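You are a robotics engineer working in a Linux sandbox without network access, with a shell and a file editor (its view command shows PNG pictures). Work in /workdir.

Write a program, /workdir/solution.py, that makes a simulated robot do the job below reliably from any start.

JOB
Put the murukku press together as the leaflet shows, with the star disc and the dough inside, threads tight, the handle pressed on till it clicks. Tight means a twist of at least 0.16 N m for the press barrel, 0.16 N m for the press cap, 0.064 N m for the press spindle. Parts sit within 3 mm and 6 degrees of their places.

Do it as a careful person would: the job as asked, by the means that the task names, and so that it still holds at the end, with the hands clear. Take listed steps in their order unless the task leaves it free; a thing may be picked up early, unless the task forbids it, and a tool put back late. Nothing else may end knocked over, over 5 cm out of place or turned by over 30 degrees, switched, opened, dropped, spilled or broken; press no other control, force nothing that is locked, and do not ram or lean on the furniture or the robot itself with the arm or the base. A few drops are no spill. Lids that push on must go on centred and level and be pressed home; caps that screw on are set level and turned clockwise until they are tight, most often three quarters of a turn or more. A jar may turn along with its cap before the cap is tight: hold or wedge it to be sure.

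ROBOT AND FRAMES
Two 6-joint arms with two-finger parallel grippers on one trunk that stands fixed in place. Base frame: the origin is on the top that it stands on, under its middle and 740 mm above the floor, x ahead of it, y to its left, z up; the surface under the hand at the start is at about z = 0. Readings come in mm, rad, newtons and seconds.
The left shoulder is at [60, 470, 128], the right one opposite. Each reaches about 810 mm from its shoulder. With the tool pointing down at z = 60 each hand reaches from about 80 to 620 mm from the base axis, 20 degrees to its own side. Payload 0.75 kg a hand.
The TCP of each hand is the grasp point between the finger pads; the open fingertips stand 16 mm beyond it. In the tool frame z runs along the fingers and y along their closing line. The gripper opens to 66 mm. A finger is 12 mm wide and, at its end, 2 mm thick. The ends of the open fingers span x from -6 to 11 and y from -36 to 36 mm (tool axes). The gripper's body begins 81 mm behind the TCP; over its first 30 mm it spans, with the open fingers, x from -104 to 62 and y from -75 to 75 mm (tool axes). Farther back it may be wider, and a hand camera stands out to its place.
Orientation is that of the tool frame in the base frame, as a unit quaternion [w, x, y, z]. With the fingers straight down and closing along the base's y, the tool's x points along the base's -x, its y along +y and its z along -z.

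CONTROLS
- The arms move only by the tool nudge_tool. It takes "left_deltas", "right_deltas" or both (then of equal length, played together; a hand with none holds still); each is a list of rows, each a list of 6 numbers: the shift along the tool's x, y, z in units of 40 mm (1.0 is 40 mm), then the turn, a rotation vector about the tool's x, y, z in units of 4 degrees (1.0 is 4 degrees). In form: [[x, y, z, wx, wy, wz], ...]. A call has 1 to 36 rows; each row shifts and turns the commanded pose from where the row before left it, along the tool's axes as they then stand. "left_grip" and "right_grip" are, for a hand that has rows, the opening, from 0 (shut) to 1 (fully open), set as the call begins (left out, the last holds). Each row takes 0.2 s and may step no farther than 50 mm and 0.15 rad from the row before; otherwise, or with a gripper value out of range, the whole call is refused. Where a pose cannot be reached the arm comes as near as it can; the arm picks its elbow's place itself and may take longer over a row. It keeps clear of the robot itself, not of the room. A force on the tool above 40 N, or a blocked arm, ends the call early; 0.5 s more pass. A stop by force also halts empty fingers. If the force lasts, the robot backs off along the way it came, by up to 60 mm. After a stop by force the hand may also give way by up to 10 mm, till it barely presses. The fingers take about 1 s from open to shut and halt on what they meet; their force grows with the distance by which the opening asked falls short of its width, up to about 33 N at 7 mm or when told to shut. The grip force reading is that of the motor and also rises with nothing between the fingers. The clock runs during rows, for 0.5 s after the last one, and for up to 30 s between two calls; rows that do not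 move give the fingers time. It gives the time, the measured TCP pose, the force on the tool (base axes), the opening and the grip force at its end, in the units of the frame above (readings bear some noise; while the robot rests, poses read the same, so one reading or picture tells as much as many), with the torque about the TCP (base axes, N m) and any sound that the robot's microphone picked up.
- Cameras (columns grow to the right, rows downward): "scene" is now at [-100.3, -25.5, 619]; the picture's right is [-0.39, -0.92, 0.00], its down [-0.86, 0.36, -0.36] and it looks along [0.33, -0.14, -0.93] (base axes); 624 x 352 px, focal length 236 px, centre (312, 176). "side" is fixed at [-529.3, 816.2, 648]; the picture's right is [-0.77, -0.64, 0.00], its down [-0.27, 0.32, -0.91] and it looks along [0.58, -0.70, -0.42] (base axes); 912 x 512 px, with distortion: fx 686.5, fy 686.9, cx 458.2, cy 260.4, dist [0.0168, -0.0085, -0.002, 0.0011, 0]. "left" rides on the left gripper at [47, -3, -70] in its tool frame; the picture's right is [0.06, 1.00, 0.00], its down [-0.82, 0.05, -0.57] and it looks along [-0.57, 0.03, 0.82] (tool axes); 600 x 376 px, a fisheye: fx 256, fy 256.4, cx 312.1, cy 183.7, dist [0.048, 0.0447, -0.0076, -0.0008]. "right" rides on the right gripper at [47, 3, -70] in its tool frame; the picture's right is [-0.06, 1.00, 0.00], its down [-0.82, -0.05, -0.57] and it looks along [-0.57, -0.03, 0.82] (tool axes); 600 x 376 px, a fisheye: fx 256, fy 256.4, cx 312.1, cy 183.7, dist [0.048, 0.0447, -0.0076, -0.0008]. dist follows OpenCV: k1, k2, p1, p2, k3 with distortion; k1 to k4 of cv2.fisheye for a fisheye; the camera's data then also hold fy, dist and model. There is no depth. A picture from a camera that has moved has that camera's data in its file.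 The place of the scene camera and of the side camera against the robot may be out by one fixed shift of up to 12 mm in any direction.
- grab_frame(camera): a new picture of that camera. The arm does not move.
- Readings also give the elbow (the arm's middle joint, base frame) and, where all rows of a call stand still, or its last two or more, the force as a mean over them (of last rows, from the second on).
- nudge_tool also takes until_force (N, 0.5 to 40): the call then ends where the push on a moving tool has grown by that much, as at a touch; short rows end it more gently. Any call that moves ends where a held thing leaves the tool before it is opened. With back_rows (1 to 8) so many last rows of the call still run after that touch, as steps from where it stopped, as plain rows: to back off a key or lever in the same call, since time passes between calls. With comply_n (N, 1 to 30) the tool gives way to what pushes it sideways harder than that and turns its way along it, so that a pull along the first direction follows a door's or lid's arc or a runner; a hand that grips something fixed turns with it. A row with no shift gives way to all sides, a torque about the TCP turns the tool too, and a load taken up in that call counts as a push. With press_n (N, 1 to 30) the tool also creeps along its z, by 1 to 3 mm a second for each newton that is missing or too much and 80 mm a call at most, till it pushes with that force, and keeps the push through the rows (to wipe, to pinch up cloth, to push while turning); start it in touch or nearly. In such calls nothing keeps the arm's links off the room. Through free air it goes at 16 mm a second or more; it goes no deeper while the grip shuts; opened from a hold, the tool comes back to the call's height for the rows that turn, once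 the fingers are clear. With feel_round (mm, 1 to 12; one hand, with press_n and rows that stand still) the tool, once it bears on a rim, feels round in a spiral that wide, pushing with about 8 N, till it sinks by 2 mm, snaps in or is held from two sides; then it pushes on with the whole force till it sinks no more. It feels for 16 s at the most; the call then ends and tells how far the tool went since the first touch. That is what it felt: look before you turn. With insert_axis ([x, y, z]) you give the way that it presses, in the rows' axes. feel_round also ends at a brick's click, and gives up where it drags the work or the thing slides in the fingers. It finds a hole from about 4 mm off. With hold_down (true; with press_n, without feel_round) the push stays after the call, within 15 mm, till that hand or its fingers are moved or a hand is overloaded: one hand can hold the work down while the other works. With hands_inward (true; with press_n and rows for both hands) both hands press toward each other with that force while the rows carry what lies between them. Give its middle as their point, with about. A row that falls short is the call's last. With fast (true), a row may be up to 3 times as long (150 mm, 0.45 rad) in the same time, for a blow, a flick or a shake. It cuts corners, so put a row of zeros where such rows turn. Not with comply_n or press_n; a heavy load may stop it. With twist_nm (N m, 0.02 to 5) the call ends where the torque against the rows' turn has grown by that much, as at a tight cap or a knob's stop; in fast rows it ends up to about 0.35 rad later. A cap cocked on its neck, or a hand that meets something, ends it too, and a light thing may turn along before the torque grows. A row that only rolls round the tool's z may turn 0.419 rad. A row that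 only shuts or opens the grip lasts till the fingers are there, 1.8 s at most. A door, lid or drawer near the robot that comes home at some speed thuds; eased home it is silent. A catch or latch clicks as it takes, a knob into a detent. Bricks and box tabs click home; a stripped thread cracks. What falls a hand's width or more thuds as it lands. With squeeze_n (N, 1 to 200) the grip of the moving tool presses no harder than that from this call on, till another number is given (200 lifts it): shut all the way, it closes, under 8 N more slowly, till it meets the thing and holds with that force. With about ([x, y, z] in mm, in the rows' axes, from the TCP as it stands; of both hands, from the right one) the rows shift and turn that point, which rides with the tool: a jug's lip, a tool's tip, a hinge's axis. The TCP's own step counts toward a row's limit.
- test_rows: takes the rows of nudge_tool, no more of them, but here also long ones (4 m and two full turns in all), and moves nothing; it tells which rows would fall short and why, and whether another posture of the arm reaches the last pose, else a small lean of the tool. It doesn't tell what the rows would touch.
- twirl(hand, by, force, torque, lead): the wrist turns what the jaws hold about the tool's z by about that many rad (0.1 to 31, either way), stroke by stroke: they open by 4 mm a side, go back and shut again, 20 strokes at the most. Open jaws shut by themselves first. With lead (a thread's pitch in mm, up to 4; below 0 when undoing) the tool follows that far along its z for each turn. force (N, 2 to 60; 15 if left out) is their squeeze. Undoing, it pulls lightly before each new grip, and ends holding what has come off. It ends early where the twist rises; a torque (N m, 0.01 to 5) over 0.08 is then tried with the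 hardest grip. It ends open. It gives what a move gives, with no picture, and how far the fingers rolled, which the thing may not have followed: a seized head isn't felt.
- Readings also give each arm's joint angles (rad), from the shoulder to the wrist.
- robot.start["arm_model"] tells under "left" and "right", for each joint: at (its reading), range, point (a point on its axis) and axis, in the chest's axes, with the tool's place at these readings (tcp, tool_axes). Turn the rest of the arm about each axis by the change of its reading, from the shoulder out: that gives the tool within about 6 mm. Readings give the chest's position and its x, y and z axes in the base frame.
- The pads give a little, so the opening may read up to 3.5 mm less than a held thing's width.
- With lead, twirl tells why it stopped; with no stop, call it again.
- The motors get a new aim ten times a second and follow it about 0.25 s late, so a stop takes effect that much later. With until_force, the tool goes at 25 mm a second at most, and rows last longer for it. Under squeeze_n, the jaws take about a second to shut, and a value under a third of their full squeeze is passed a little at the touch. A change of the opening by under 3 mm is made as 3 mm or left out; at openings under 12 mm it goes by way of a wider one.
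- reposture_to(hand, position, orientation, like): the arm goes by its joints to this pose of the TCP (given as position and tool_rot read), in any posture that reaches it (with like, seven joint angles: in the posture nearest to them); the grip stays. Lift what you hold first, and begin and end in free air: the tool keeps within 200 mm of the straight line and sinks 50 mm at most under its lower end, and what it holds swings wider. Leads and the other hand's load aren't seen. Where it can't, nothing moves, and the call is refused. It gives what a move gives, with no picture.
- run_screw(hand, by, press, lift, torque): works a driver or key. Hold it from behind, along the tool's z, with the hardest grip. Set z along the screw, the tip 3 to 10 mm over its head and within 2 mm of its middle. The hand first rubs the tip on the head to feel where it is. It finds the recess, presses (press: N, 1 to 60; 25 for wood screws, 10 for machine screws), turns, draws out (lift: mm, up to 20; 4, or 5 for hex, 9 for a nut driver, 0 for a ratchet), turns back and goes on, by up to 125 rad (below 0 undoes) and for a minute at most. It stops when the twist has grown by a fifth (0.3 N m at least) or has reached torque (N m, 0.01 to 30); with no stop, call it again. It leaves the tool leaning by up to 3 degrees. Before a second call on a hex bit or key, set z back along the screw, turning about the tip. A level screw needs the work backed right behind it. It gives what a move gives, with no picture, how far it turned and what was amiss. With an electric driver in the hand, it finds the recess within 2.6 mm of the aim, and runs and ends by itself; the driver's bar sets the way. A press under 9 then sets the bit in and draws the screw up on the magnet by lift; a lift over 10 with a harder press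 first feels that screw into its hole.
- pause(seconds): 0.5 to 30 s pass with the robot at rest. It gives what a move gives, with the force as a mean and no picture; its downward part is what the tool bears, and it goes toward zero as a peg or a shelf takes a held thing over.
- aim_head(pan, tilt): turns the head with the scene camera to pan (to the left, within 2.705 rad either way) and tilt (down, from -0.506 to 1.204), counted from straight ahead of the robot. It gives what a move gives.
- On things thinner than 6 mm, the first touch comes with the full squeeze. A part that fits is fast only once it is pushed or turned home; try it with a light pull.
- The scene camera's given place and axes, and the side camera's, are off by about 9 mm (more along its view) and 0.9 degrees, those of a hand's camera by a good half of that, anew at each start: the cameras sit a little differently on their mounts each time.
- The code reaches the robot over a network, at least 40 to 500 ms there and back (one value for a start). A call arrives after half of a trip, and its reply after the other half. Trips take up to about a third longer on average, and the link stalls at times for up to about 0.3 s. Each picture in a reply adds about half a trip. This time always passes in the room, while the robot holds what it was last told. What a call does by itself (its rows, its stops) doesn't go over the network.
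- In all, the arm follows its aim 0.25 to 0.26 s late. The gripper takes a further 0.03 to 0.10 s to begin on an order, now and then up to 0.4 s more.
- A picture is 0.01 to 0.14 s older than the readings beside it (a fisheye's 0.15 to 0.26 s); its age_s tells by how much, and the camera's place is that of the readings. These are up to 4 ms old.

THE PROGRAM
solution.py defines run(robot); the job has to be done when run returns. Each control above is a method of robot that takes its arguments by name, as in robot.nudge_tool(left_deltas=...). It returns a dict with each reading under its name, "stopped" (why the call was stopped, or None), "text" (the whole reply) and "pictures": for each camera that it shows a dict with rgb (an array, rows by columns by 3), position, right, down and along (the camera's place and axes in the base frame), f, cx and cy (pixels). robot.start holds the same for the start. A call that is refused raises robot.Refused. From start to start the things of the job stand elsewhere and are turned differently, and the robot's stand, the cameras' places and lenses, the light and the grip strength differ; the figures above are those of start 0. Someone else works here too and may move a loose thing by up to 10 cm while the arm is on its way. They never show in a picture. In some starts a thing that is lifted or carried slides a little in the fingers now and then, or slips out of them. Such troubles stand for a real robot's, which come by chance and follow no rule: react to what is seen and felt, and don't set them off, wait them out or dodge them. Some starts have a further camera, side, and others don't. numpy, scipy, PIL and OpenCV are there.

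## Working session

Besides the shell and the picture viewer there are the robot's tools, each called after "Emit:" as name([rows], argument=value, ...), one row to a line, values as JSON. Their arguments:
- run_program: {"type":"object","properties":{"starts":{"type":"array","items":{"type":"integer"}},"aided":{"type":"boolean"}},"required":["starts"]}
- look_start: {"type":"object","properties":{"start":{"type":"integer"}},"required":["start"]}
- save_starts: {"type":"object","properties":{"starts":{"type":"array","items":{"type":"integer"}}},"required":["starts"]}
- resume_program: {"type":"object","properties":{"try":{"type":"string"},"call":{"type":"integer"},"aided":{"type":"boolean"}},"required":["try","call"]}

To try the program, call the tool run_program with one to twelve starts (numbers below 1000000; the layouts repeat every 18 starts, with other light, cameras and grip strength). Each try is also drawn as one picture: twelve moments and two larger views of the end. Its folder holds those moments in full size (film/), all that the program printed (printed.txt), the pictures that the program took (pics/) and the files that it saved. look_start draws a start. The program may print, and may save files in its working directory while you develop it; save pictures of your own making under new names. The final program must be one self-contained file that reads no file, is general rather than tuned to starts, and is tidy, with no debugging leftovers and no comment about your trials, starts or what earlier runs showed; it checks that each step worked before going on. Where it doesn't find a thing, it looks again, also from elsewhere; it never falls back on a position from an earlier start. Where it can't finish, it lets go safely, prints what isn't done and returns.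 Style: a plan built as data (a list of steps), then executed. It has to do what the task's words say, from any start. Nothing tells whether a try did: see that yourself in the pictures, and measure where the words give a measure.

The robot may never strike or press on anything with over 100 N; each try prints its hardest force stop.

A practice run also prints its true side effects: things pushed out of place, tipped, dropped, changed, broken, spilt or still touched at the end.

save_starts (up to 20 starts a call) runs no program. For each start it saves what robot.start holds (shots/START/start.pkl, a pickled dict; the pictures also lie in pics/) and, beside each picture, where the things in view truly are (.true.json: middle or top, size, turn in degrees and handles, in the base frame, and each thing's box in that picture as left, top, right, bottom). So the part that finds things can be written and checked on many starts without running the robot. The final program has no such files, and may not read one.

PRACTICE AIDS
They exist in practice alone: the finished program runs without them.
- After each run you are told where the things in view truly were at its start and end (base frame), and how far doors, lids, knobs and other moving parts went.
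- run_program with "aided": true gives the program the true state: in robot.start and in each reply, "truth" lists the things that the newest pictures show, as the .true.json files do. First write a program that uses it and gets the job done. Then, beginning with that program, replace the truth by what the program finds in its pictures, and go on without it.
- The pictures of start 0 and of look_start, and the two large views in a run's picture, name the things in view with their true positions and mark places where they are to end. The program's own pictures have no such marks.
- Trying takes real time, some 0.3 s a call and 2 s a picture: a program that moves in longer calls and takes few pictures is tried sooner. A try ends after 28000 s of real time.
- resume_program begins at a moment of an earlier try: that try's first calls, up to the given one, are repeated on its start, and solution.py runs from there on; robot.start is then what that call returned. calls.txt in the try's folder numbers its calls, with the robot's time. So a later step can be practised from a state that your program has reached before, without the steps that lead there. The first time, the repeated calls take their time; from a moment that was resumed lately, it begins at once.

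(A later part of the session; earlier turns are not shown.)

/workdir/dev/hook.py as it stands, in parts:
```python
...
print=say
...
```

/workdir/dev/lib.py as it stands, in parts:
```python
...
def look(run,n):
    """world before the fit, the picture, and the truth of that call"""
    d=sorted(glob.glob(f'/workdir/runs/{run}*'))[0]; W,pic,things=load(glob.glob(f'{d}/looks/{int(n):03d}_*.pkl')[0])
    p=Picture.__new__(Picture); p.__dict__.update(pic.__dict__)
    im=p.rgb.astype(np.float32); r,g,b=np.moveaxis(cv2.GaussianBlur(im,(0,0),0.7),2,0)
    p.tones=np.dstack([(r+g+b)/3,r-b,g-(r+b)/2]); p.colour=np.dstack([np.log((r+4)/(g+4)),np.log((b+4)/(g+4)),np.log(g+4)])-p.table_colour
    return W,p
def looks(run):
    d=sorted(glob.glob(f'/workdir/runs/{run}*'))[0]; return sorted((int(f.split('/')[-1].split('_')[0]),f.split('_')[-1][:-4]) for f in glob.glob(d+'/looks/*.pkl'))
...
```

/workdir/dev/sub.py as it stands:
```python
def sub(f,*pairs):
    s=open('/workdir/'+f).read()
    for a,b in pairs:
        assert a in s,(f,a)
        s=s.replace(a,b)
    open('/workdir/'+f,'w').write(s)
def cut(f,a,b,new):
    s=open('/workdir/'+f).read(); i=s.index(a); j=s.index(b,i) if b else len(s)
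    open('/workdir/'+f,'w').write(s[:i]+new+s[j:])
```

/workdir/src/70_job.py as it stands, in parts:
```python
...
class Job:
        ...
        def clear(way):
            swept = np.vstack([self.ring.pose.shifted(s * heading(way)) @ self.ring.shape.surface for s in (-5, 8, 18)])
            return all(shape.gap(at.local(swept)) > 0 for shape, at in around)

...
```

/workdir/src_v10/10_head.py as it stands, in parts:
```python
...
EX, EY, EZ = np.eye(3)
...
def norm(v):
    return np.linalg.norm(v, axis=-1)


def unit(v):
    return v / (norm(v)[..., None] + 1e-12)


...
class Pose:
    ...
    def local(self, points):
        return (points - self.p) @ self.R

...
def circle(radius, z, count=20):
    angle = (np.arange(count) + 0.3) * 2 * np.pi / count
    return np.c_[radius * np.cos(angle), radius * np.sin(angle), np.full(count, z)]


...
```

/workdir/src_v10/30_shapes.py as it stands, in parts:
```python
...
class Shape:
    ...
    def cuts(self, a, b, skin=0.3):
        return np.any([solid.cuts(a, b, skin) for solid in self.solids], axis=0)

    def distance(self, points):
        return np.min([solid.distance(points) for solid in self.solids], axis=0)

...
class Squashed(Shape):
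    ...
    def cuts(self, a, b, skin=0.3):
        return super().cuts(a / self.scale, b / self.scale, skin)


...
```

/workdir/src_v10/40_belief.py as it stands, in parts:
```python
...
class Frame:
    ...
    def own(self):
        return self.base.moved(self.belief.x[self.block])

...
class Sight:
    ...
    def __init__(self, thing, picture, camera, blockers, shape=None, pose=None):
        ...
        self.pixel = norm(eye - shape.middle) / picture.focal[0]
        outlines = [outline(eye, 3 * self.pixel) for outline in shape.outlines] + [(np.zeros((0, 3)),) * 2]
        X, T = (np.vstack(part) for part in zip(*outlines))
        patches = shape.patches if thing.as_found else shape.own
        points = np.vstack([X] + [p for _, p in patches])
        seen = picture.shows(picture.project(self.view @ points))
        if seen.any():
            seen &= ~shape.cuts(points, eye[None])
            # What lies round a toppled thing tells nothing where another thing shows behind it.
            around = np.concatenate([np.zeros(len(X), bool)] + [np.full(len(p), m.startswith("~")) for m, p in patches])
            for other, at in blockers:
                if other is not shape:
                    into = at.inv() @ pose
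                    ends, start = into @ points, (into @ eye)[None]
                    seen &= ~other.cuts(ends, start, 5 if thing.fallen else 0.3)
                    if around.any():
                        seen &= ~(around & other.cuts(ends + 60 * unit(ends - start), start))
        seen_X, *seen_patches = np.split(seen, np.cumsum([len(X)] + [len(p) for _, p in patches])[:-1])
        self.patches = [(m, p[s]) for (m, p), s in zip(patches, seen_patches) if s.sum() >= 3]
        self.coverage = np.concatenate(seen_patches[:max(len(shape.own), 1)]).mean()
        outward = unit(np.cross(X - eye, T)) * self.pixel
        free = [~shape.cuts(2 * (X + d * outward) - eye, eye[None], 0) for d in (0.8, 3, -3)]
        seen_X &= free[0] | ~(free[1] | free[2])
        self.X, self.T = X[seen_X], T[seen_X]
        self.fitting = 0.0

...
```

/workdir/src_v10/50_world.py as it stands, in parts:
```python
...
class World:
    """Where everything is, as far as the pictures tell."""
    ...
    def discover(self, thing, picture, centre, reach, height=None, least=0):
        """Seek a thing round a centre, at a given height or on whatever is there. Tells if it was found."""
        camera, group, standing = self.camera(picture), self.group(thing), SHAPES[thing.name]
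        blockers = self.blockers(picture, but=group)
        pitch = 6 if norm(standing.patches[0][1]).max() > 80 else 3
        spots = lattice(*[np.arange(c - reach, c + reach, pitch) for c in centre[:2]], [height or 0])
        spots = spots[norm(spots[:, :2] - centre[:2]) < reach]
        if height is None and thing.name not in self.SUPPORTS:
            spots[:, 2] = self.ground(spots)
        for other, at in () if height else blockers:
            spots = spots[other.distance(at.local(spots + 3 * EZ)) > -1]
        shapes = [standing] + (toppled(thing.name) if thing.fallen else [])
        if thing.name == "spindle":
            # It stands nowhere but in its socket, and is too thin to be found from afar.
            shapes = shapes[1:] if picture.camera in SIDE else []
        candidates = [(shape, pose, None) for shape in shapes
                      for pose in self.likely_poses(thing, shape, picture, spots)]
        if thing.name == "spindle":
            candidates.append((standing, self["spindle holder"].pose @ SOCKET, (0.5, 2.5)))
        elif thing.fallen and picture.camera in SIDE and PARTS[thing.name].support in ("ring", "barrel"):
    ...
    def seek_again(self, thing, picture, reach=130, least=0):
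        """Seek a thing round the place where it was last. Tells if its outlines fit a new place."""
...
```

View /workdir/v/a.png

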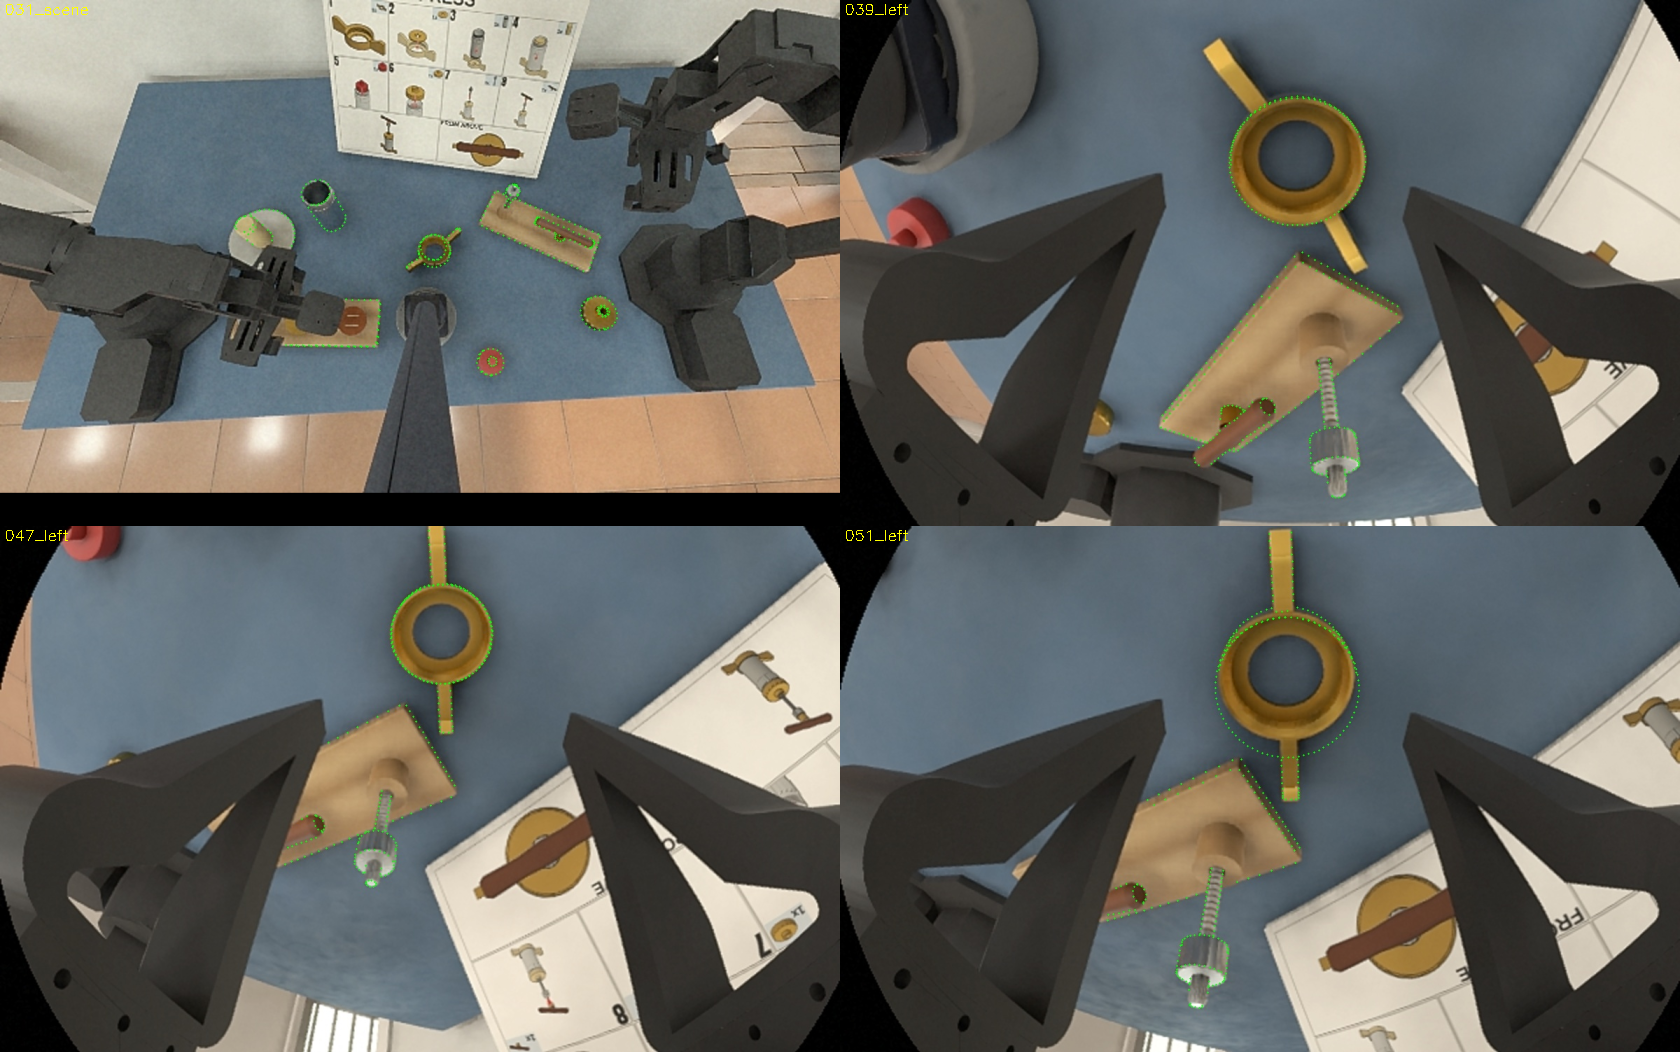

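```bash
cd /workdir && sed -n '1,175p' src/30_shapes.py | sed -n '/^class Shape/,$p' | head -120; sed -n '/^MATERIALS/,/^}/p' src/20_picture.py; sed -n '/def material/,/^$/p' src/20_picture.py; sed -n '/^LANDINGS/,/^PARTS/p' src/30_shapes.py; grep -l "disc slipped\|DROP disc" runs/*/calls.log | tr '\n' ' '
```

```text
class Shape:
    """Solids hide and obstruct, outlines are fitted to edges, patches are matched by colour.

    Patches off the solids tell what lies round the thing where it rests, which is in the pose
    given by rest, turned about the vertical. It looks the same again after a turn by period.
    """

    def __init__(self, height, solids, outlines=(), patches=(), period=None, rest=Pose()):
        self.height, self.solids, self.outlines, self.period, self.rest = height, solids, outlines, period, rest
        self.middle = height / 2 * EZ
        self.patches = [(material, np.vstack(points)) for material, *points in patches]
        self.own = [patch for patch in self.patches if self.distance(patch[1]).mean() < 1.5]

    def cuts(self, a, b, skin=0.3):
        return np.any([solid.cuts(a, b, skin) for solid in self.solids], axis=0)

    def distance(self, points):
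        return np.min([solid.distance(points) for solid in self.solids], axis=0)

    def surface(self):
        return np.vstack([solid.surface() for solid in self.solids])

    def bounds(self):
        return self.surface.min(0) - 4, self.surface.max(0) + 4

    def swing(self, pose):
        """Steps, in its own axes, that shift it along the table's axes and turn it about them at its middle."""
        return twists(self.middle, pose.R.T)

    def gap(self, points, far=40):
        """Least distance of the points from the shape, up to far."""
        near = points[((points > self.bounds[0] - far) & (points < self.bounds[1] + far)).all(1)]
        return self.distance(near).min(initial=far) if len(near) else far


class Squashed(Shape):
    """A soft thing's shape, narrowed along its y."""

    def __init__(self, shape, ratio):
        self.scale = np.array([1, ratio, 1])
        super().__init__(shape.height, shape.solids, [functools.partial(self._outline, o) for o in shape.outlines],
                         [(material, points * self.scale) for material, points in shape.own])

    def _outline(self, outline, eye, spacing):
        points, tangents = outline(eye / self.scale, spacing)
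        return points * self.scale, unit(tangents * self.scale)

    def cuts(self, a, b, skin=0.3):
        return super().cuts(a / self.scale, b / self.scale, skin)


def board(length, extras=()):
    x, y = length / 2, 40
    corners = [(x, y), (-x, y), (-x, -y), (x, -y), (x, y)]
    along = np.linspace(8 - x, x - 8, 9)
    return Shape(
        10, [Box((-x, -y, 0), (x, y, 10)), *extras],
        [edge for z in (0, 10) for edge in chain(*[c + (z,) for c in corners])],
        [("wood", lattice(along, [-33, 33], [10])),
         ("wood", lattice([6 - x, x - 6], [-30, -22, 22, 30], [10])),
         ("table", lattice(along, [-50, 50], [3])),
         ("table", lattice([-x - 10, x + 10], [-25, 0, 25], [3]))], period=np.pi)


WING_TOP = [(33, -4, 15), (54, -4, 24), (62, -4, 20), (62, 4, 20), (54, 4, 24), (33, 4, 15)]
WING_SLOPE = Pose((54, 0, 24), rot(-23.2 * DEG * EY))
BAR = [Pose((0, 0, 23.4), rot(turn * DEG * EY)) for turn in (90, -90)]
SOCKET = Pose((-75, 0, 12))
PEG = Tube(0, 3.5, 10, 22, Pose((40, 0, 0)))
LEAFLET_FACE = Pose((0, 0, 0), rot(31 * DEG * EY))

SHAPES = {
    "ring": Shape(
        15,
        [Tube(25.4, 30, 0, 12), Tube(28, 30, 12, 15), Tube(17.5, 30, 0, 4)]
        + [solid for turn in (Pose(), upright((0, 0, 0), np.pi)) for solid in (
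            Box((30, -4, 0), (62, 4, 14), turn), Box((-25, -4, -10), (0, 4, 0), turn @ WING_SLOPE),
            Box((48, -4, 0), (62, 4, 20), turn))],
        [rim(30, 15), rim(30, 0), rim(17.5, 4, hole=True), wall(30, 1, 14),
         *chain(*WING_TOP), *chain(*half_turned(WING_TOP))],
        [("brass", circle(21, 4.4, 12), circle(28.8, 15.4), circle(30.4, 8)),
         ("brass", [(s * x, 0, z) for s in (1, -1) for x, z in ((38, 18), (45, 21), (52, 24), (57, 23))]),
         ("table|brass", circle(9, 2, 8)),
         ("table", lattice([-48, 48], [-16, 16], [8]), lattice([-16, 0, 16], [-39, 39], [6]))], period=np.pi),
    "disc": Shape(
        3, [Tube(0, 24.5, 0, 3)], [rim(24.5, 3), rim(24.5, 0)],
        [("yellow", circle(14, 3, 10), circle(20.5, 3)), ("table|wood|grey|dark", circle(30, 1))]),
    "barrel": Shape(
        105, [Tube(23.2, 25, 0, 91), Tube(23.2, 24.3, 91, 105)],
        [rim(23.2, 105.2, hole=True), rim(24.3, 105.3), wall(25.1, 10, 88), rim(25, 0)],
        [("dark", circle(8, 105, 8), circle(17, 105, 14)), ("lit", circle(24, 105.4, 24)),
         ("cool", circle(24, 105.4)), ("lit", circle(33, 105))]),
    "dough": Shape(
        70, [Tube(0, 18.7, 4, 66), Tube(0, 14.9, 0, 70)],
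        [rim(18.7, 66), rim(14.9, 70.3), rim(18.7, 4), wall(18.8, 5, 64)],
        [("dough", circle(6, 70.4, 6), circle(12, 70.4, 12)), ("dough|wood", circle(19.1, 45), circle(19.1, 20)),
         ("bright", circle(9, 72, 10)), ("cool", circle(27, 66), circle(30, 6))]),
    "piston": Shape(
        31, [Tube(0, 21, 0, 18), Tube(0, 7, 18, 31)], [rim(21, 18), rim(21, 0), wall(21, 1, 17), rim(7, 31)],
        [("red", circle(11, 18.4, 8), circle(17, 18.4, 14)), ("cool", circle(27, 15))]),
    "cap": Shape(
        26, [Tube(25.5, 28.5, 0, 15), Tube(4.5, 28.5, 12, 15), Tube(4.5, 10, 15, 23), Tube(7, 10, 23, 26)],
        [rim(28.5, 15), rim(28.8, 0), wall(28.8, 1, 14), rim(10, 26), rim(7, 26, hole=True)],
        [("brass", circle(24, 15.4)), ("brass", circle(14, 15.4, 12)), ("table|dark", circle(36, 12))]),
    "spindle": Shape(
        101, [Tube(0, 3.3, 0, 72.4), Tube(0, 10.8, 72.4, 87.2), Tube(0, 4, 87.2, 97), Tube(0, 2.7, 97, 101)],
        [rim(10.8, 87.2), rim(10.8, 72.4), wall(11, 73, 86), wall(3.3, 3, 70), wall(4.1, 88, 96), rim(2.7, 101),
         rim(3.1, -0.1)],
        [("grey", circle(6.5, 87.6, 8), circle(9, 87.6, 12)), ("table|wood|brass", circle(15.5, 84))]),
    "handle": Shape(
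        32, [Tube(0, 8.8, 0, 16)] + [solid for half in BAR for solid in (
            Tube(0, 7.4, 0, 50, half), Tube(0, 8.4, 0, 6, half), Tube(0, 8.5, 42, 50, half), Tube(0, 6, 50, 55, half))],
        [rim(8.9, 0), wall(8.9, 1, 11)] + [outline for half in BAR for outline in (
            wall(8.9, 0, 20, half, -1.6), wall(7.3, 20, 50, half, 1.6), wall(8.9, 50, 55, half, -2.9),
            rim(6, 55, frame=half))],
        [("brown", lattice([-36, -28, -20, -12, 12, 20, 28, 36], [-3, 3], [31.6])),
         ("brown", lattice([-50, -46, 46, 50], [-2, 2], [32.4])),
         ("table|wood|grey", lattice([-44, -28, 28, 44], [-15, 15], [24])),
MATERIALS = {
    "table": lambda a, b, g: band(a, -0.2, -0.1, 0.1, 0.2) * ramp(b, -0.22, -0.1) * ramp(g, -1.0, -0.6),
    "brass": lambda a, b, g: band(a, 0.05, 0.15, 0.68, 0.82) * ramp(b, -0.5, -0.72),
    "yellow": lambda a, b, g: band(a, 0.05, 0.15, 0.65, 0.78) * ramp(b, -0.65, -0.85),
    "red": lambda a, b, g: ramp(a, 0.6, 0.85) * ramp(b, -0.62, -0.45),
    "brown": lambda a, b, g: (band(a, 0.15, 0.25, 0.7, 0.8) * band(1.3 * a + b, 0.12, 0.19, 0.45, 0.6)
                              * ramp(g, 0.3, 0.05)),
    "wood": lambda a, b, g: band(a, 0.25, 0.35, 0.58, 0.7) * band(b, -0.9, -0.75, -0.4, -0.28),
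    "dough": lambda a, b, g: band(a, 0.1, 0.2, 0.43, 0.53) * band(b, -0.8, -0.66, -0.42, -0.3),
    "grey": lambda a, b, g: (band(a, 0.06, 0.15, 0.32, 0.42) * band(b, -0.48, -0.36, -0.12, -0.04)
                             * ramp(g, -0.6, -0.25)),
    "steel": lambda a, b, g: band(a, 0.07, 0.13, 0.32, 0.4) * band(b, -0.42, -0.34, -0.11, -0.05) * ramp(g, -1.2, -0.8),
    "white": lambda a, b, g: band(a, 0.06, 0.15, 0.34, 0.42) * ramp(b, -0.45, -0.36) * ramp(g, 0.2, 0.4),
    "dark": lambda a, b, g: ramp(g, -0.3, -0.8) * ramp(a, 0.5, 0.35),
    "lit": lambda a, b, g: ramp(g, -0.75, -0.35),
    "bright": lambda a, b, g: ramp(g, -0.1, 0.3),
    "cool": lambda a, b, g: ramp(b, -0.5, -0.35) * ramp(a, 0.5, 0.38),
}
    def material(self, name):
        """How well each pixel fits one of the materials in "a|b", or none of those in "~a|b"."""
        if name.startswith("~"):
            return 1 - self.material(name[1:])
        if name not in self.maps:
            channels = np.moveaxis(self.colour, 2, 0)
            fits = [MATERIALS[m](*channels) for m in name.split("|")]
            self.maps[name] = np.max(fits, axis=0).astype(np.float32)
        return self.maps[name]

LANDINGS = {
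    "ring": [((0, 180, 0), "brass",
              [rim(17.5, -0.2, hole=True), *chain(*WING_BOTTOM), *chain(*half_turned(WING_BOTTOM))])],
    "disc": [((0, 70, 0), "brass")],
    "barrel": [((0, 90, 0), "steel", BARREL_MARKS)],
    "dough": [((0, 90, 0), "dough")],
    "piston": [((0, turn, 0), "red") for turn in (90, 137)],
    "cap": [((0, turn, 0), "brass", CAP_MARKS) for turn in (90, 150, 180)],
    "spindle": [((0, 85, 0), "steel")],
    "handle": [((90, 0, 0), "brown|brass")],
}


@functools.lru_cache(maxsize=None)
def toppled(name):
    return [Toppled(SHAPES[name], *landing) for landing in LANDINGS.get(name, ())]


# The piston can also stick askew in the barrel's mouth.
ASKEW = Toppled(SHAPES["piston"], (0, 60, 0), "red", [wall(7, 19, 30)])


# Corners of one finger at opening 0 (tool axes): tip, tip's far corner, far edge, outer edge.
TIP, FAR_TIP, FAR_EDGE, OUTER_EDGE = np.array(
    [(8.71, 0.42, 16.32), (-1.03, -0.13, 14.94), (-23.29, 6.1, -45.35), (16.5, 20.21, -25.38)])


def both_fingers(points, width):
    return [(points + width / 2 * EY) * (1, side, 1) for side in (1, -1)]


def open_fingers(width):
    """The fingers as the camera on the same hand sees them."""
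    corners = TIP + 0.7 * (OUTER_EDGE - TIP), TIP, FAR_TIP, FAR_TIP + 0.75 * (FAR_EDGE - FAR_TIP)
    one, other = both_fingers(np.array(corners), width)
    inside = np.vstack([np.linspace(TIP + (-4, 1, -6), FAR_EDGE + (4, 2, 12), 10),
                        np.linspace(TIP + (0, 1, -10), OUTER_EDGE + (-2, -5, 10), 8)])
    beside = np.vstack([np.linspace(FAR_TIP + (-3, -3, 0), FAR_EDGE + (0, -6, 15), 10),
                        np.linspace(TIP + (0, 3, 3), OUTER_EDGE + (-1, -2, 14), 8)])
    return Shape(0, [Box((0, 0, -90), (1, 1, -89))], chain(*one) + chain(*other[::-1]),
                 [("dark", *both_fingers(inside, width)), ("lit", *both_fingers(beside, width))])


def finger_outlines(width):
    corners = np.array([TIP, OUTER_EDGE + (1, -3, 3), (22, 50, -22), (22, 55, -60), (-30, 60, -66),
                        (-30, 7, -66), FAR_EDGE, FAR_TIP, TIP])
    return both_fingers(np.vstack([np.linspace(a, b, 10) for a, b in zip(corners, corners[1:])]), width)


@functools.lru_cache(maxsize=None)
def hand_shape(width):
    """The gripper in the tool's axes."""
    def finger(x0, x1, y0, y1, z0, z1):
        return [Box((x0, width / 2 + y0, z0), (x1, width / 2 + y1, z1)),
                Box((x0, -width / 2 - y1, z0), (x1, -width / 2 - y0, z1))]
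    return Shape(0, finger(-5, 11, 0, 6, 2, 16) + finger(-10, 14, 0, 13, -12, 2) + finger(-16, 17, 0, 21, -27, -12)
                 + finger(-24, 20, 4, 32, -50, -27) + finger(-27, 20, 6, 42, -81, -50)
                 + [Box((-35, -75, -112), (25, 75, -81)), Box((-110, -22, -145), (-20, 22, -95)),
                    Box((25, -16, -100), (62, 16, -64)), Box((-32, -34, -235), (32, 34, -112))])


ARM_BASE = Shape(0, [Tube(0, 105, 0, 25), Tube(0, 75, 0, 230), Box((-200, -65, 0), (0, 65, 75))])
MAST = Shape(0, [Tube(0, 50, 0, 44), Tube(0, 38, 44, 105),
                 Box((-19, -19, -10), (19, 19, 520), Pose((-15, 0, 105), rot(-18.2 * DEG * EY)))])
runs/024_start13/calls.log runs/029_start0/calls.log runs/029_start3/calls.log runs/042_start45/calls.log runs/052_start76/calls.log runs/058_start60/calls.log runs/059_start62/calls.log runs/059_start63/calls.log runs/059_start64/calls.log runs/059_start65/calls.log runs/059_start66/calls.log runs/059_start68/calls.log runs/059_start70/calls.log runs/059_start71/calls.log runs/060_start62/calls.log runs/060_start65/calls.log runs/060_start66/calls.log runs/060_start68/calls.log runs/060_start71/calls.log runs/061_start62/calls.log runs/061_start66/calls.log runs/061_start71/calls.log runs/062_start62/calls.log runs/062_start65/calls.log runs/062_start66/calls.log runs/062_start71/calls.log runs/063_start60/calls.log runs/063_start62/calls.log runs/063_start65/calls.log runs/063_start66/calls.log runs/064_start60/calls.log runs/064_start62/calls.log runs/064_start64/calls.log runs/064_start65/calls.log runs/064_start66/calls.log runs/065_start60/calls.log runs/065_start62/calls.log runs/065_start64/calls.log runs/065_start66/calls.log runs/066_start60/calls.log runs/066_start62/calls.log runs/066_start64/calls.log runs/066_start66/calls.log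 runs/067_start60/calls.log runs/067_start62/calls.log runs/067_start64/calls.log runs/067_start66/calls.log runs/067_start71/calls.log runs/068_start84/calls.log 
```

```bash
cd /workdir && cat > dev/t_fd.py <<'EOF'
import re,os
exec(open('/workdir/dev/lib.py').read())
name=sys.argv[1]; runs=sys.argv[2:]
LOG=[]
_t=World.try_out
def t2(self,thing,shape,pose,play,picture,blockers):
    r=_t(self,thing,shape,pose,play,picture,blockers); LOG.append((r[0],shape,pose,r[1],play)); return r
World.try_out=t2
for run in runs:
    log=open(glob.glob(f'runs/{run}*/calls.log')[0]).read()
    T=[(int(n),np.array([int(x),int(y),int(z)]),float(t)) for n,x,y,z,t in re.findall(name[:4]+r'@(\d+) \[(-?\d+), (-?\d+)\] yaw\S+ z(-?\d+) t(\S+)',log)]
    k=0
    for n,cam in looks(run):
        try: W,p=look(run,n)
        except Exception as e: continue
        t=W[name]
        if not t.base or not getattr(t,'fallen',False) or t.parent is not W.belief: continue
        k+=1
        if k>4: break
        LOG.clear(); was=t.middle; missed=t.missed
        ok=W.seek_again(t,p,250)
        tr=next((x for x in T if x[0]>=n),None)
        L=sorted(LOG,key=lambda l:-l[0]); o=[]
        for m,s,p0,p1,play in L:
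            c=p1@s.middle
            if all(norm(c[:2]-q[:2])>25 for q,_ in o) and len(o)<2:
                o.append((c,f"{m:.2f}{'P' if play else ''}{'T'*isinstance(s,Toppled)} dz{(c-p0@s.middle)[2]:+.0f} from{norm((c-was)[:2]):.0f} err{norm(c[:2]-tr[1][:2]) if tr else -1:.0f}"))
        print(run,n,cam[:2],'M'*missed,ok,' | '.join(x for _,x in o),' true z',tr and (tr[1][2],tr[2]),flush=True)
EOF
export OMP_NUM_THREADS=1; (python dev/t_fd.py disc 042_start45 052_start76 058_start60 059_start62 059_start63 059_start64 059_start68 > /tmp/a.txt 2>&1 &  python dev/t_fd.py disc 068_start84 059_start70 067_start64 029_start0 029_start3 059_start71 060_start68 > /tmp/b.txt 2>&1; wait); cat /tmp/a.txt /tmp/b.txt | sed 's/np.int64//; s/_start/_/'
```

```text
042_45 41 sc M True 1.65 dz-0 from6 err8 | 1.46T dz+0 from222 err224  true z ((26), 0.0)
042_45 42 sc  True 1.67 dz+0 from3 err6 | 1.39T dz+0 from229 err227  true z ((26), 0.0)
042_45 46 le  True 1.65 dz+0 from7 err3 | 1.44P dz+11 from254 err253  true z ((26), 0.0)
052_76 60 sc M False 1.35T dz+13 from13 err12 | 0.86 dz+3 from267 err265  true z ((26), 0.0)
052_76 61 sc M False 1.38T dz+11 from13 err12 | 0.84 dz+2 from266 err264  true z ((26), 0.0)
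052_76 62 sc M False 1.30T dz-0 from14 err13 | 0.90 dz+4 from267 err265  true z ((26), 0.0)
052_76 64 le M True 1.81 dz+11 from2 err1 | 1.32P dz+4 from297 err295  true z ((26), 0.0)
058_60 48 sc M True 1.52 dz+1 from12 err5 | 1.24T dz+2 from35 err34  true z ((1), 20.0)
058_60 52 le  True 1.72P dz+4 from14 err10 | 1.37T dz-1 from54 err57  true z ((1), 20.0)
059_62 48 sc M True 1.64 dz-1 from11 err4 | 1.56 dz+2 from275 err281  true z ((-2), 23.0)
059_62 52 le  True 1.83P dz+10 from11 err12 | 1.27T dz+0 from27 err25  true z ((-2), 23.0)
059_63 90 sc M False 1.27 dz+0 from14 err17 | 1.05T dz+21 from154 err155  true z ((0), 22.0)
059_63 94 le M True 1.79P dz+10 from10 err11 | 1.19T dz+2 from26 err29  true z ((0), 22.0)
059_64 80 sc M False 1.65 dz+3 from250 err253 | 1.47 dz+1 from18 err7  true z ((-1), 21.0)
059_64 84 le M True 1.91P dz+2 from21 err11 | 1.14T dz-1 from20 err28  true z ((-1), 21.0)
059_68 87 sc M False 1.67 dz+2 from259 err257 | 1.35 dz+0 from5 err6  true z ((-6), 33.0)
059_68 91 le M True 1.81PT dz+2 from9 err5 | 1.13T dz-3 from29 err31  true z ((-6), 33.0)
059_68 141 sc M False 1.71 dz+3 from255 err259 | 1.41T dz-1 from35 err34  true z ((-1), 21.0)
059_68 142 sc M True 1.70 dz+3 from255 err259 | 1.42T dz+1 from36 err35  true z ((-1), 21.0)
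068_84 31 sc M True 1.37 dz+1 from264 err263 | 1.27T dz-1 from236 err235  true z ((26), 0.0)
068_84 35 le  True 1.63P dz+11 from41 err302 | 1.22PT dz+1 from27 err279  true z ((26), 0.0)
068_84 39 le  True 1.74P dz+12 from5 err305 | 1.16T dz+0 from33 err332  true z ((26), 0.0)
068_84 44 sc M False 1.39T dz+1 from22 err294 | 1.25T dz-0 from34 err349  true z ((26), 0.0)
059_70 77 sc M True 1.63 dz+2 from155 err162 | 1.42T dz+1 from33 err26  true z ((4), 0.0)
059_70 78 sc  False 1.64 dz+0 from3 err167 | 1.51T dz-0 from188 err27  true z ((4), 0.0)
059_70 83 le  True 1.78P dz+4 from137 err29 | 1.48 dz+1 from165 err9  true z ((4), 0.0)
059_70 88 le  True 1.84P dz+10 from22 err5 | 1.26T dz-2 from16 err37  true z ((4), 0.0)
067_64 82 sc M True 1.64 dz+3 from260 err258 | 1.38T dz+1 from36 err32  true z ((-2), 24.0)
067_64 83 sc  False 1.69 dz-1 from7 err264 | 1.33T dz-0 from248 err34  true z ((-2), 24.0)
067_64 88 ri  True 1.43 dz-0 from22 err249 | 1.20 dz+3 from3 err260  true z ((-2), 24.0)
067_64 89 sc  True 1.60T dz-1 from210 err37 | 1.53T dz-0 from254 err30  true z ((-2), 24.0)
029_0 65 sc M False 1.43T dz+2 from134 err150 | 1.32 dz-0 from133 err141  true z ((-1), 18.0)
029_0 66 sc M True 1.48T dz+1 from137 err152 | 1.33 dz-1 from137 err144  true z ((-1), 18.0)
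029_0 70 le  True 1.78P dz+4 from24 err137 | 1.28T dz-3 from18 err168  true z ((-1), 18.0)
029_0 72 le M True 1.60P dz+18 from30 err137 | 1.38T dz-1 from23 err171  true z ((-1), 18.0)
029_3 60 sc M True 1.90 dz+0 from22 err4 | 1.34T dz+0 from175 err174  true z ((0), 180.0)
029_3 61 sc  True 1.90 dz+0 from0 err4 | 1.31T dz-2 from117 err120  true z ((0), 180.0)
029_3 65 le  True 1.93 dz+0 from1 err3 | 1.61P dz+7 from146 err150  true z ((0), 180.0)
059_71 63 sc M False 1.20T dz+0 from20 err21 | 0.78T dz-5 from93 err96  true z ((26), 0.0)
059_71 64 sc M False 1.30T dz+3 from19 err25 | 0.77T dz-4 from93 err95  true z ((26), 0.0)
059_71 65 sc M False 1.21T dz-0 from19 err21  true z ((26), 0.0)
059_71 67 le M True 1.83 dz+0 from2 err5 | 1.48PT dz-7 from303 err302  true z ((26), 0.0)
060_68 86 sc M True 1.70 dz+5 from257 err255 | 1.57 dz+2 from14 err5  true z ((0), 21.0)
060_68 90 le  True 1.87P dz+8 from9 err5 | 1.18T dz+1 from27 err29  true z ((0), 21.0)
```

```bash
cd /workdir && cp -r src src_v11 && python - <<'EOF'
exec(open('dev/sub.py').read())
sub('src/30_shapes.py',('''[("yellow", circle(14, 3, 10), circle(20.5, 3)), ("table|wood|grey|dark", circle(30, 1))]),''','''[("yellow", circle(15, 3, 10), circle(20.5, 3)), ("yellow|brass", circle(11, 3, 12)),
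         ("table|wood|grey|dark", circle(30, 1))]),'''))
sub('src/50_world.py',('''        for other, at in () if height else blockers:
            spots = spots[other.distance(at.local(spots + 3 * EZ)) > -1]
''','''        rise, room = (14, 5) if thing.fallen else (3, -1)
        for other, at in () if height else blockers:
            spots = spots[other.distance(at.local(spots + rise * EZ)) > room]
'''))
EOF
sed -n '/^class Toppled/,/^LANDINGS/p' src/30_shapes.py | head -50
export OMP_NUM_THREADS=1; (python dev/t_fd.py disc 042_start45 052_start76 058_start60 059_start62 059_start63 059_start64 059_start68 > /tmp/a.txt 2>&1 &  python dev/t_fd.py disc 068_start84 059_start70 067_start64 029_start3 059_start71 060_start68 > /tmp/b.txt 2>&1; wait); cat /tmp/a.txt /tmp/b.txt | sed 's/ true z.*//; s/_start/_/'
```

```text
class Toppled(Shape):
    """A part in a pose that it may land in. Its patches are what shows of it, and round it, from above."""

    def __init__(self, shape, turn, material, marks=()):
        turn = rot(np.array(turn) * DEG)
        low, high = (shape.surface @ turn.T).min(0), (shape.surface @ turn.T).max(0)
        rest = Pose(-np.r_[(low + high)[:2] / 2, low[2]], turn)
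        xs, ys = (np.arange(-int(size / 2) - 10, size / 2 + 10) for size in (high - low)[:2])
        points = lattice(xs, ys, [0])
        for step in 2.0 ** np.arange(6, -1, -1):
            probes = points + step * EZ
            points[shape.cuts(rest.local(probes), rest.local(probes + 200 * EZ), 0), 2] += step
        covered = (points[:, 2] > 0).astype(np.uint8).reshape(len(xs), len(ys))
        depth, away = (cv2.distanceTransform(mask, cv2.DIST_L2, 3).ravel() for mask in (covered, 1 - covered))
        points[:, 2] = np.where(depth > 0, points[:, 2] + 1.2, (high - low)[2] / 2)
        random = np.random.default_rng(0)
        patches = [(kind, rest.local(random.permutation(points[chosen & (side * points[:, 0] > 0)])[:24]))
                   for kind, chosen in ((material, depth > 2), ("~" + material, (away > 6) & (away < 9)))
                   for side in (1, -1)]
        super().__init__(shape.height, shape.solids, [*shape.outlines, *marks], patches, 2 * np.pi, rest)


WING_BOTTOM = [(31, 4, 0), (62, 4, 0), (62, -4, 0), (31, -4, 0)]
BARREL_MARKS = [rim(25.1, 7.5), rim(24.5, 97)]
BARREL_GROOVES = 70.5, 89.5     # they tell its upper end from its lower one
CAP_MARKS = [rim(25.5, -0.2, hole=True), rim(4.5, 11.7, hole=True)]
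LANDINGS = {
042_45 41 sc M True 1.67 dz-0 from2 err5 | 1.34T dz+1 from215 err217 
042_45 42 sc  True 1.67 dz-0 from4 err6 | 1.14T dz-0 from217 err216 
042_45 46 le  True 1.64 dz+0 from7 err3 | 1.48P dz+8 from260 err259 
052_76 60 sc M True 1.41T dz-2 from12 err12 | 0.00T dz+0 from247 err246 
052_76 61 sc M False 1.37T dz+11 from13 err12 | 1.07T dz+0 from15 err18 
052_76 62 sc M True 1.42T dz-4 from12 err12 | 0.00T dz+0 from247 err246 
052_76 64 le M True 1.82 dz+0 from2 err1 | 1.35P dz+2 from307 err305 
058_60 48 sc M True 1.71 dz-0 from12 err6 | 1.16T dz+2 from35 err33 
058_60 52 le  True 1.71PT dz+6 from13 err9 | 0.84T dz+9 from140 err143 
059_62 48 sc M True 1.69 dz-0 from9 err4 | 1.64 dz+5 from275 err280 
059_62 52 le  True 1.85P dz+3 from11 err12 | 0.68T dz-4 from157 err160 
059_63 90 sc M True 1.41 dz-0 from13 err16 | 1.05T dz+21 from154 err155 
059_63 94 le M True 1.81P dz+11 from11 err11 | 0.77T dz-2 from206 err206 
059_64 80 sc M False 1.71 dz+4 from250 err254 | 1.35 dz-1 from19 err9 
059_64 84 le M True 1.90P dz+4 from22 err11 | 0.89T dz+4 from164 err176 
059_68 87 sc M True 1.73 dz+5 from258 err255 | 1.44 dz-2 from2 err9 
059_68 91 le M True 1.81PT dz+2 from9 err5 | 1.03T dz-3 from29 err32 
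059_68 141 sc M True 1.58T dz-1 from33 err33 | 1.48 dz-0 from6 err3 
059_68 142 sc M True 1.58T dz-1 from34 err33 | 1.45 dz+2 from5 err2 
068_84 31 sc M True 1.53T dz+0 from233 err232 | 1.20 dz+3 from263 err263 
068_84 35 le  True 1.38P dz+9 from44 err306 | 1.27PT dz-0 from28 err280 
068_84 39 le  True 1.58PT dz-3 from4 err306 | 1.16T dz+0 from33 err332 
068_84 44 sc M False 1.35T dz+2 from25 err291 | 1.33T dz+2 from28 err340 
059_70 77 sc M True 1.64 dz+1 from161 err168 | 1.47T dz-2 from35 err27 
059_70 78 sc  False 1.64 dz+4 from2 err167 | 1.36T dz+3 from180 err26 
059_70 83 le  True 1.79P dz+5 from135 err30 | 1.37 dz-3 from169 err10 
059_70 88 le  True 1.86P dz+12 from22 err5 | 1.29T dz-4 from99 err121 
067_64 82 sc M True 1.73 dz+4 from259 err257 | 1.44T dz-3 from34 err30 
067_64 83 sc  True 1.69 dz+4 from6 err257 | 1.19T dz+0 from235 err38 
067_64 88 ri  True 1.43 dz+6 from14 err250 | 1.07T dz-0 from19 err260 
067_64 89 sc  True 1.60T dz-1 from210 err37 | 1.20T dz+23 from246 err79 
029_3 60 sc M True 1.91 dz+0 from22 err4 | 1.40T dz+0 from183 err182 
029_3 61 sc  True 1.91 dz+0 from1 err4 | 1.45T dz-1 from180 err183 
029_3 65 le  True 1.93 dz-0 from1 err3 | 1.58P dz+8 from156 err160 
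059_71 63 sc M False 1.17T dz-0 from20 err21 | 1.03T dz-1 from22 err27 
059_71 64 sc M False 1.16T dz-0 from24 err23 | 1.02T dz-1 from22 err27 
059_71 65 sc M False 1.27T dz+2 from19 err24 | 0.79T dz-3 from94 err96 
059_71 67 le M True 1.85 dz+0 from1 err5 | 1.48PT dz-7 from303 err302 
060_68 86 sc M True 1.71 dz+5 from257 err255 | 1.64 dz-2 from13 err4 
060_68 90 le  True 1.84P dz+7 from9 err5 | 0.80T dz-1 from176 err176 
```

```bash
cd /workdir && cp src_v11/50_world.py src/ && python - <<'EOF'
exec(open('dev/sub.py').read())
sub('src/30_shapes.py',('''[("yellow", circle(15, 3, 10), circle(20.5, 3)), ("yellow|brass", circle(11, 3, 12)),
         ("table|wood|grey|dark", circle(30, 1))]),''','''[("yellow", circle(13, 3), circle(20.5, 3)), ("table|wood|grey|dark", circle(30, 1))]),'''))
sub('src/40_belief.py',('''            # What lies round a toppled thing tells nothing where another thing shows behind it.
            around = np.concatenate([np.zeros(len(X), bool)] + [np.full(len(p), m.startswith("~")) for m, p in patches])
''','''            kinds = np.array([""] * len(X) + [material for material, p in patches for _ in p])
            around, brazen = np.char.startswith(kinds, "~"), np.isin(kinds, ("yellow", "brass")) & thing.fallen
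'''),('''                    if around.any():
                        seen &= ~(around & other.cuts(ends + 60 * unit(ends - start), start))
''','''                    # A fallen thing's surroundings tell nothing before other things, nor its brass before theirs.
                    if around.any():
                        seen &= ~(around & other.cuts(ends + 60 * unit(ends - start), start))
                    if brazen.any() and other.own and other.own[0][0] == "brass":
                        seen &= ~(brazen & other.cuts(ends + 60 * unit(ends - start), start, -1.5))
'''))
EOF
sed -n '/^class Tube/,/^def /p' src/30_shapes.py | grep -A16 "def cuts" | head -40; grep -n "^def circle" -A3 src/*.py
export OMP_NUM_THREADS=1; (python dev/t_fd.py disc 042_start45 052_start76 058_start60 059_start62 059_start63 059_start64 059_start68 > /tmp/a.txt 2>&1 &  python dev/t_fd.py disc 068_start84 059_start70 067_start64 029_start3 059_start71 060_start68 > /tmp/b.txt 2>&1; wait); cat /tmp/a.txt /tmp/b.txt | sed 's/ true z.*//; s/_start/_/'
```

```text
src/10_head.py:105:def circle(radius, z, count=20):
src/10_head.py-106-    angle = (np.arange(count) + 0.3) * 2 * np.pi / count
src/10_head.py-107-    return np.c_[radius * np.cos(angle), radius * np.sin(angle), np.full(count, z)]
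src/10_head.py-108-
042_45 41 sc M True 1.67 dz+0 from2 err5 | 0.96 dz+1 from242 err244 
042_45 42 sc  True 1.67 dz+0 from4 err6 | 0.92 dz+2 from246 err244 
042_45 46 le  True 1.64 dz+0 from7 err3 | 1.14 dz+2 from230 err228 
052_76 60 sc M False 1.35T dz+13 from13 err12 | 0.79 dz+2 from267 err265 
052_76 61 sc M False 1.38T dz+11 from13 err12 | 0.79 dz+2 from267 err265 
052_76 62 sc M False 1.30T dz-0 from14 err13 | 0.82 dz+2 from267 err265 
052_76 64 le M True 1.82 dz+12 from2 err1 | 1.05PT dz-12 from280 err277 
058_60 48 sc M True 1.45 dz+2 from13 err5 | 0.96T dz+8 from137 err151 
058_60 52 le  False 1.50P dz+20 from14 err10 | 0.57 dz+0 from47 err45 
059_62 48 sc M True 1.46 dz+0 from274 err280 | 1.37 dz-2 from10 err4 
059_62 52 le  False 1.37P dz+18 from8 err9 | 0.84T dz+1 from32 err29 
059_63 90 sc M False 1.05T dz+21 from154 err155 | 1.00 dz-2 from13 err15 
059_63 94 le M True 1.41 dz+3 from1 err3 | 0.85T dz-5 from37 err40 
059_64 80 sc M False 1.67 dz+4 from250 err254 | 1.21 dz+0 from22 err11 
059_64 84 le M False 1.55P dz+18 from20 err9 | 0.86T dz-10 from27 err35 
059_68 87 sc M False 1.62 dz+1 from259 err257 | 1.23 dz-2 from8 err12 
059_68 91 le M True 1.47P dz+14 from9 err3 | 0.75T dz+3 from68 err69 
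059_68 141 sc M False 1.60 dz+2 from255 err259 | 1.29 dz+1 from8 err5 
059_68 142 sc M False 1.61 dz+3 from255 err258 | 1.30 dz+0 from7 err4 
068_84 31 sc M False 1.20T dz+0 from21 err22 | 1.13 dz-1 from261 err260 
068_84 35 le  True 1.55P dz+4 from39 err300 | 1.25 dz-1 from60 err323 
068_84 39 le  True 1.48P dz+7 from8 err309 | 1.16T dz+0 from33 err332 
068_84 44 sc M False 1.02 dz+0 from10 err318 | 0.91T dz+20 from97 err399 
059_70 77 sc M False 1.54 dz+4 from155 err162 | 0.98 dz-1 from9 err3 
059_70 78 sc  False 1.57 dz+3 from2 err164 | 0.96 dz+2 from167 err2 
059_70 83 le  False 1.47P dz+11 from144 err22 | 1.10 dz+2 from12 err168 
059_70 88 le  False 1.52P dz+17 from22 err5 | 0.96T dz-6 from22 err44 
067_64 82 sc M False 1.65 dz+4 from259 err257 | 1.04 dz+2 from16 err12 
067_64 83 sc  False 1.62 dz+3 from0 err258 | 1.16T dz-3 from246 err39 
067_64 88 ri  False 1.23 dz+0 from16 err248 | 0.86 dz+3 from251 err7 
067_64 89 sc  False 1.27T dz-1 from207 err40 | 1.24 dz-0 from12 err255 
029_3 60 sc M True 1.90 dz+0 from23 err4 | 1.31 dz-2 from162 err157 
029_3 61 sc  True 1.90 dz+0 from0 err4 | 1.28 dz-2 from156 err160 
029_3 65 le  True 1.93 dz+0 from1 err3 | 1.25 dz+2 from167 err170 
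059_71 63 sc M False 1.20T dz+0 from20 err21 | 0.78T dz-5 from93 err96 
059_71 64 sc M False 1.30T dz+3 from19 err25 | 0.77T dz-4 from93 err95 
059_71 65 sc M False 1.21T dz-0 from19 err21 
059_71 67 le M True 1.85 dz+0 from2 err5 | 1.34PT dz-12 from296 err295 
060_68 86 sc M True 1.64 dz+1 from258 err256 | 1.48 dz-1 from14 err5 
060_68 90 le  True 1.50P dz+19 from6 err4 | 0.83T dz+1 from180 err180 
```

```bash
cd /workdir && python - <<'EOF'
exec(open('dev/sub.py').read())
sub('dev/t_fd.py',("    r=_t(self,thing,shape,pose,play,picture,blockers); LOG.append((r[0],shape,pose,r[1],play)); return r","    r=_t(self,thing,shape,pose,play,picture,blockers)\n    if LOG and LOG[-1][3] is pose: pose=LOG.pop()[2]\n    LOG.append((r[0],shape,pose,r[1],play)); return r"),("if k>4: break","if k>int(os.environ.get('K',4)): break"))
EOF
export OMP_NUM_THREADS=1; (python dev/t_fd.py disc 058_start60 059_start62 059_start63 059_start64 059_start68 060_start68 067_start64 > /tmp/a.txt 2>&1 &  K=12 python dev/t_fd.py disc 068_start84  > /tmp/b.txt 2>&1; wait); cat /tmp/a.txt /tmp/b.txt | sed 's/ true z.*//; s/_start/_/'
```

```text
058_60 48 sc M True 1.45 dz+1 from13 err5 | 0.96T dz+8 from137 err151 
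058_60 52 le  False 1.50P dz+22 from14 err10 | 0.57 dz+0 from47 err45 
059_62 48 sc M True 1.37 dz+3 from8 err2 | 0.58T dz+0 from248 err239 
059_62 52 le  False 1.29P dz+7 from3 err2 | 0.84T dz+1 from32 err29 
059_63 90 sc M False 1.05T dz+21 from154 err155 | 1.00 dz-2 from13 err15 
059_63 94 le M True 1.41 dz+7 from1 err3 | 0.85T dz-5 from37 err40 
059_64 80 sc M False 1.21 dz+1 from22 err11 | 0.99T dz+2 from156 err167 
059_64 84 le M False 1.08 dz+6 from7 err6 | 0.86T dz-10 from27 err35 
059_68 87 sc M False 1.23 dz-4 from8 err12 | 1.08T dz-0 from47 err42 
059_68 91 le M True 1.47P dz+1 from2 err5 | 0.75T dz+3 from68 err69 
059_68 141 sc M False 0.91T dz+21 from108 err111 | 0.90T dz-0 from191 err194 
059_68 142 sc M False 0.95 dz-1 from8 err11 | 0.89T dz-0 from193 err196 
060_68 86 sc M True 1.40 dz+1 from14 err5 | 0.91T dz+1 from188 err192 
060_68 90 le  True 1.36 dz+9 from1 err6 | 0.83T dz+1 from180 err180 
067_64 82 sc M False 1.04 dz+2 from16 err12 | 0.92T dz+11 from90 err93 
067_64 83 sc  False 0.98T dz+0 from213 err174 | 0.00 dz+3 from0 err258 
067_64 88 ri  False 1.04 dz+3 from2 err256 | 0.86 dz+3 from251 err7 
067_64 89 sc  False 1.08T dz+23 from246 err79 | 1.06 dz+1 from11 err255 
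068_84 31 sc M False 1.19T dz-0 from19 err20 | 1.08T dz-1 from25 err25 
068_84 35 le  True 1.55P dz+22 from39 err300 | 1.08T dz+0 from66 err324 
068_84 39 le  True 1.48P dz+18 from8 err309 | 1.16T dz+0 from33 err332 
068_84 44 sc M False 1.02 dz+0 from10 err318 | 0.91T dz+20 from97 err399 
068_84 45 sc M False 0.99 dz+0 from9 err313 | 0.72T dz+1 from210 err484 
068_84 47 le M False 1.17P dz+22 from6 err310 | 0.71T dz+17 from84 err390 
068_84 51 le  False 1.10P dz+18 from4 err309 | 0.62T dz+1 from77 err385 
068_84 55 le  False 1.07P dz+6 from6 err311 | 0.71T dz-4 from59 err366 
068_84 57 le  False 1.09 dz+3 from13 err315 | 0.88T dz-1 from41 err351 
068_84 60 le  False 1.05 dz+5 from8 err320 | 0.98T dz-2 from21 err301 
068_84 63 le  False 1.05P dz+7 from9 err307 | 0.77T dz-3 from64 err374 
068_84 70 sc  False 1.07 dz-0 from14 err312 | 0.66 dz-2 from36 err275 
```

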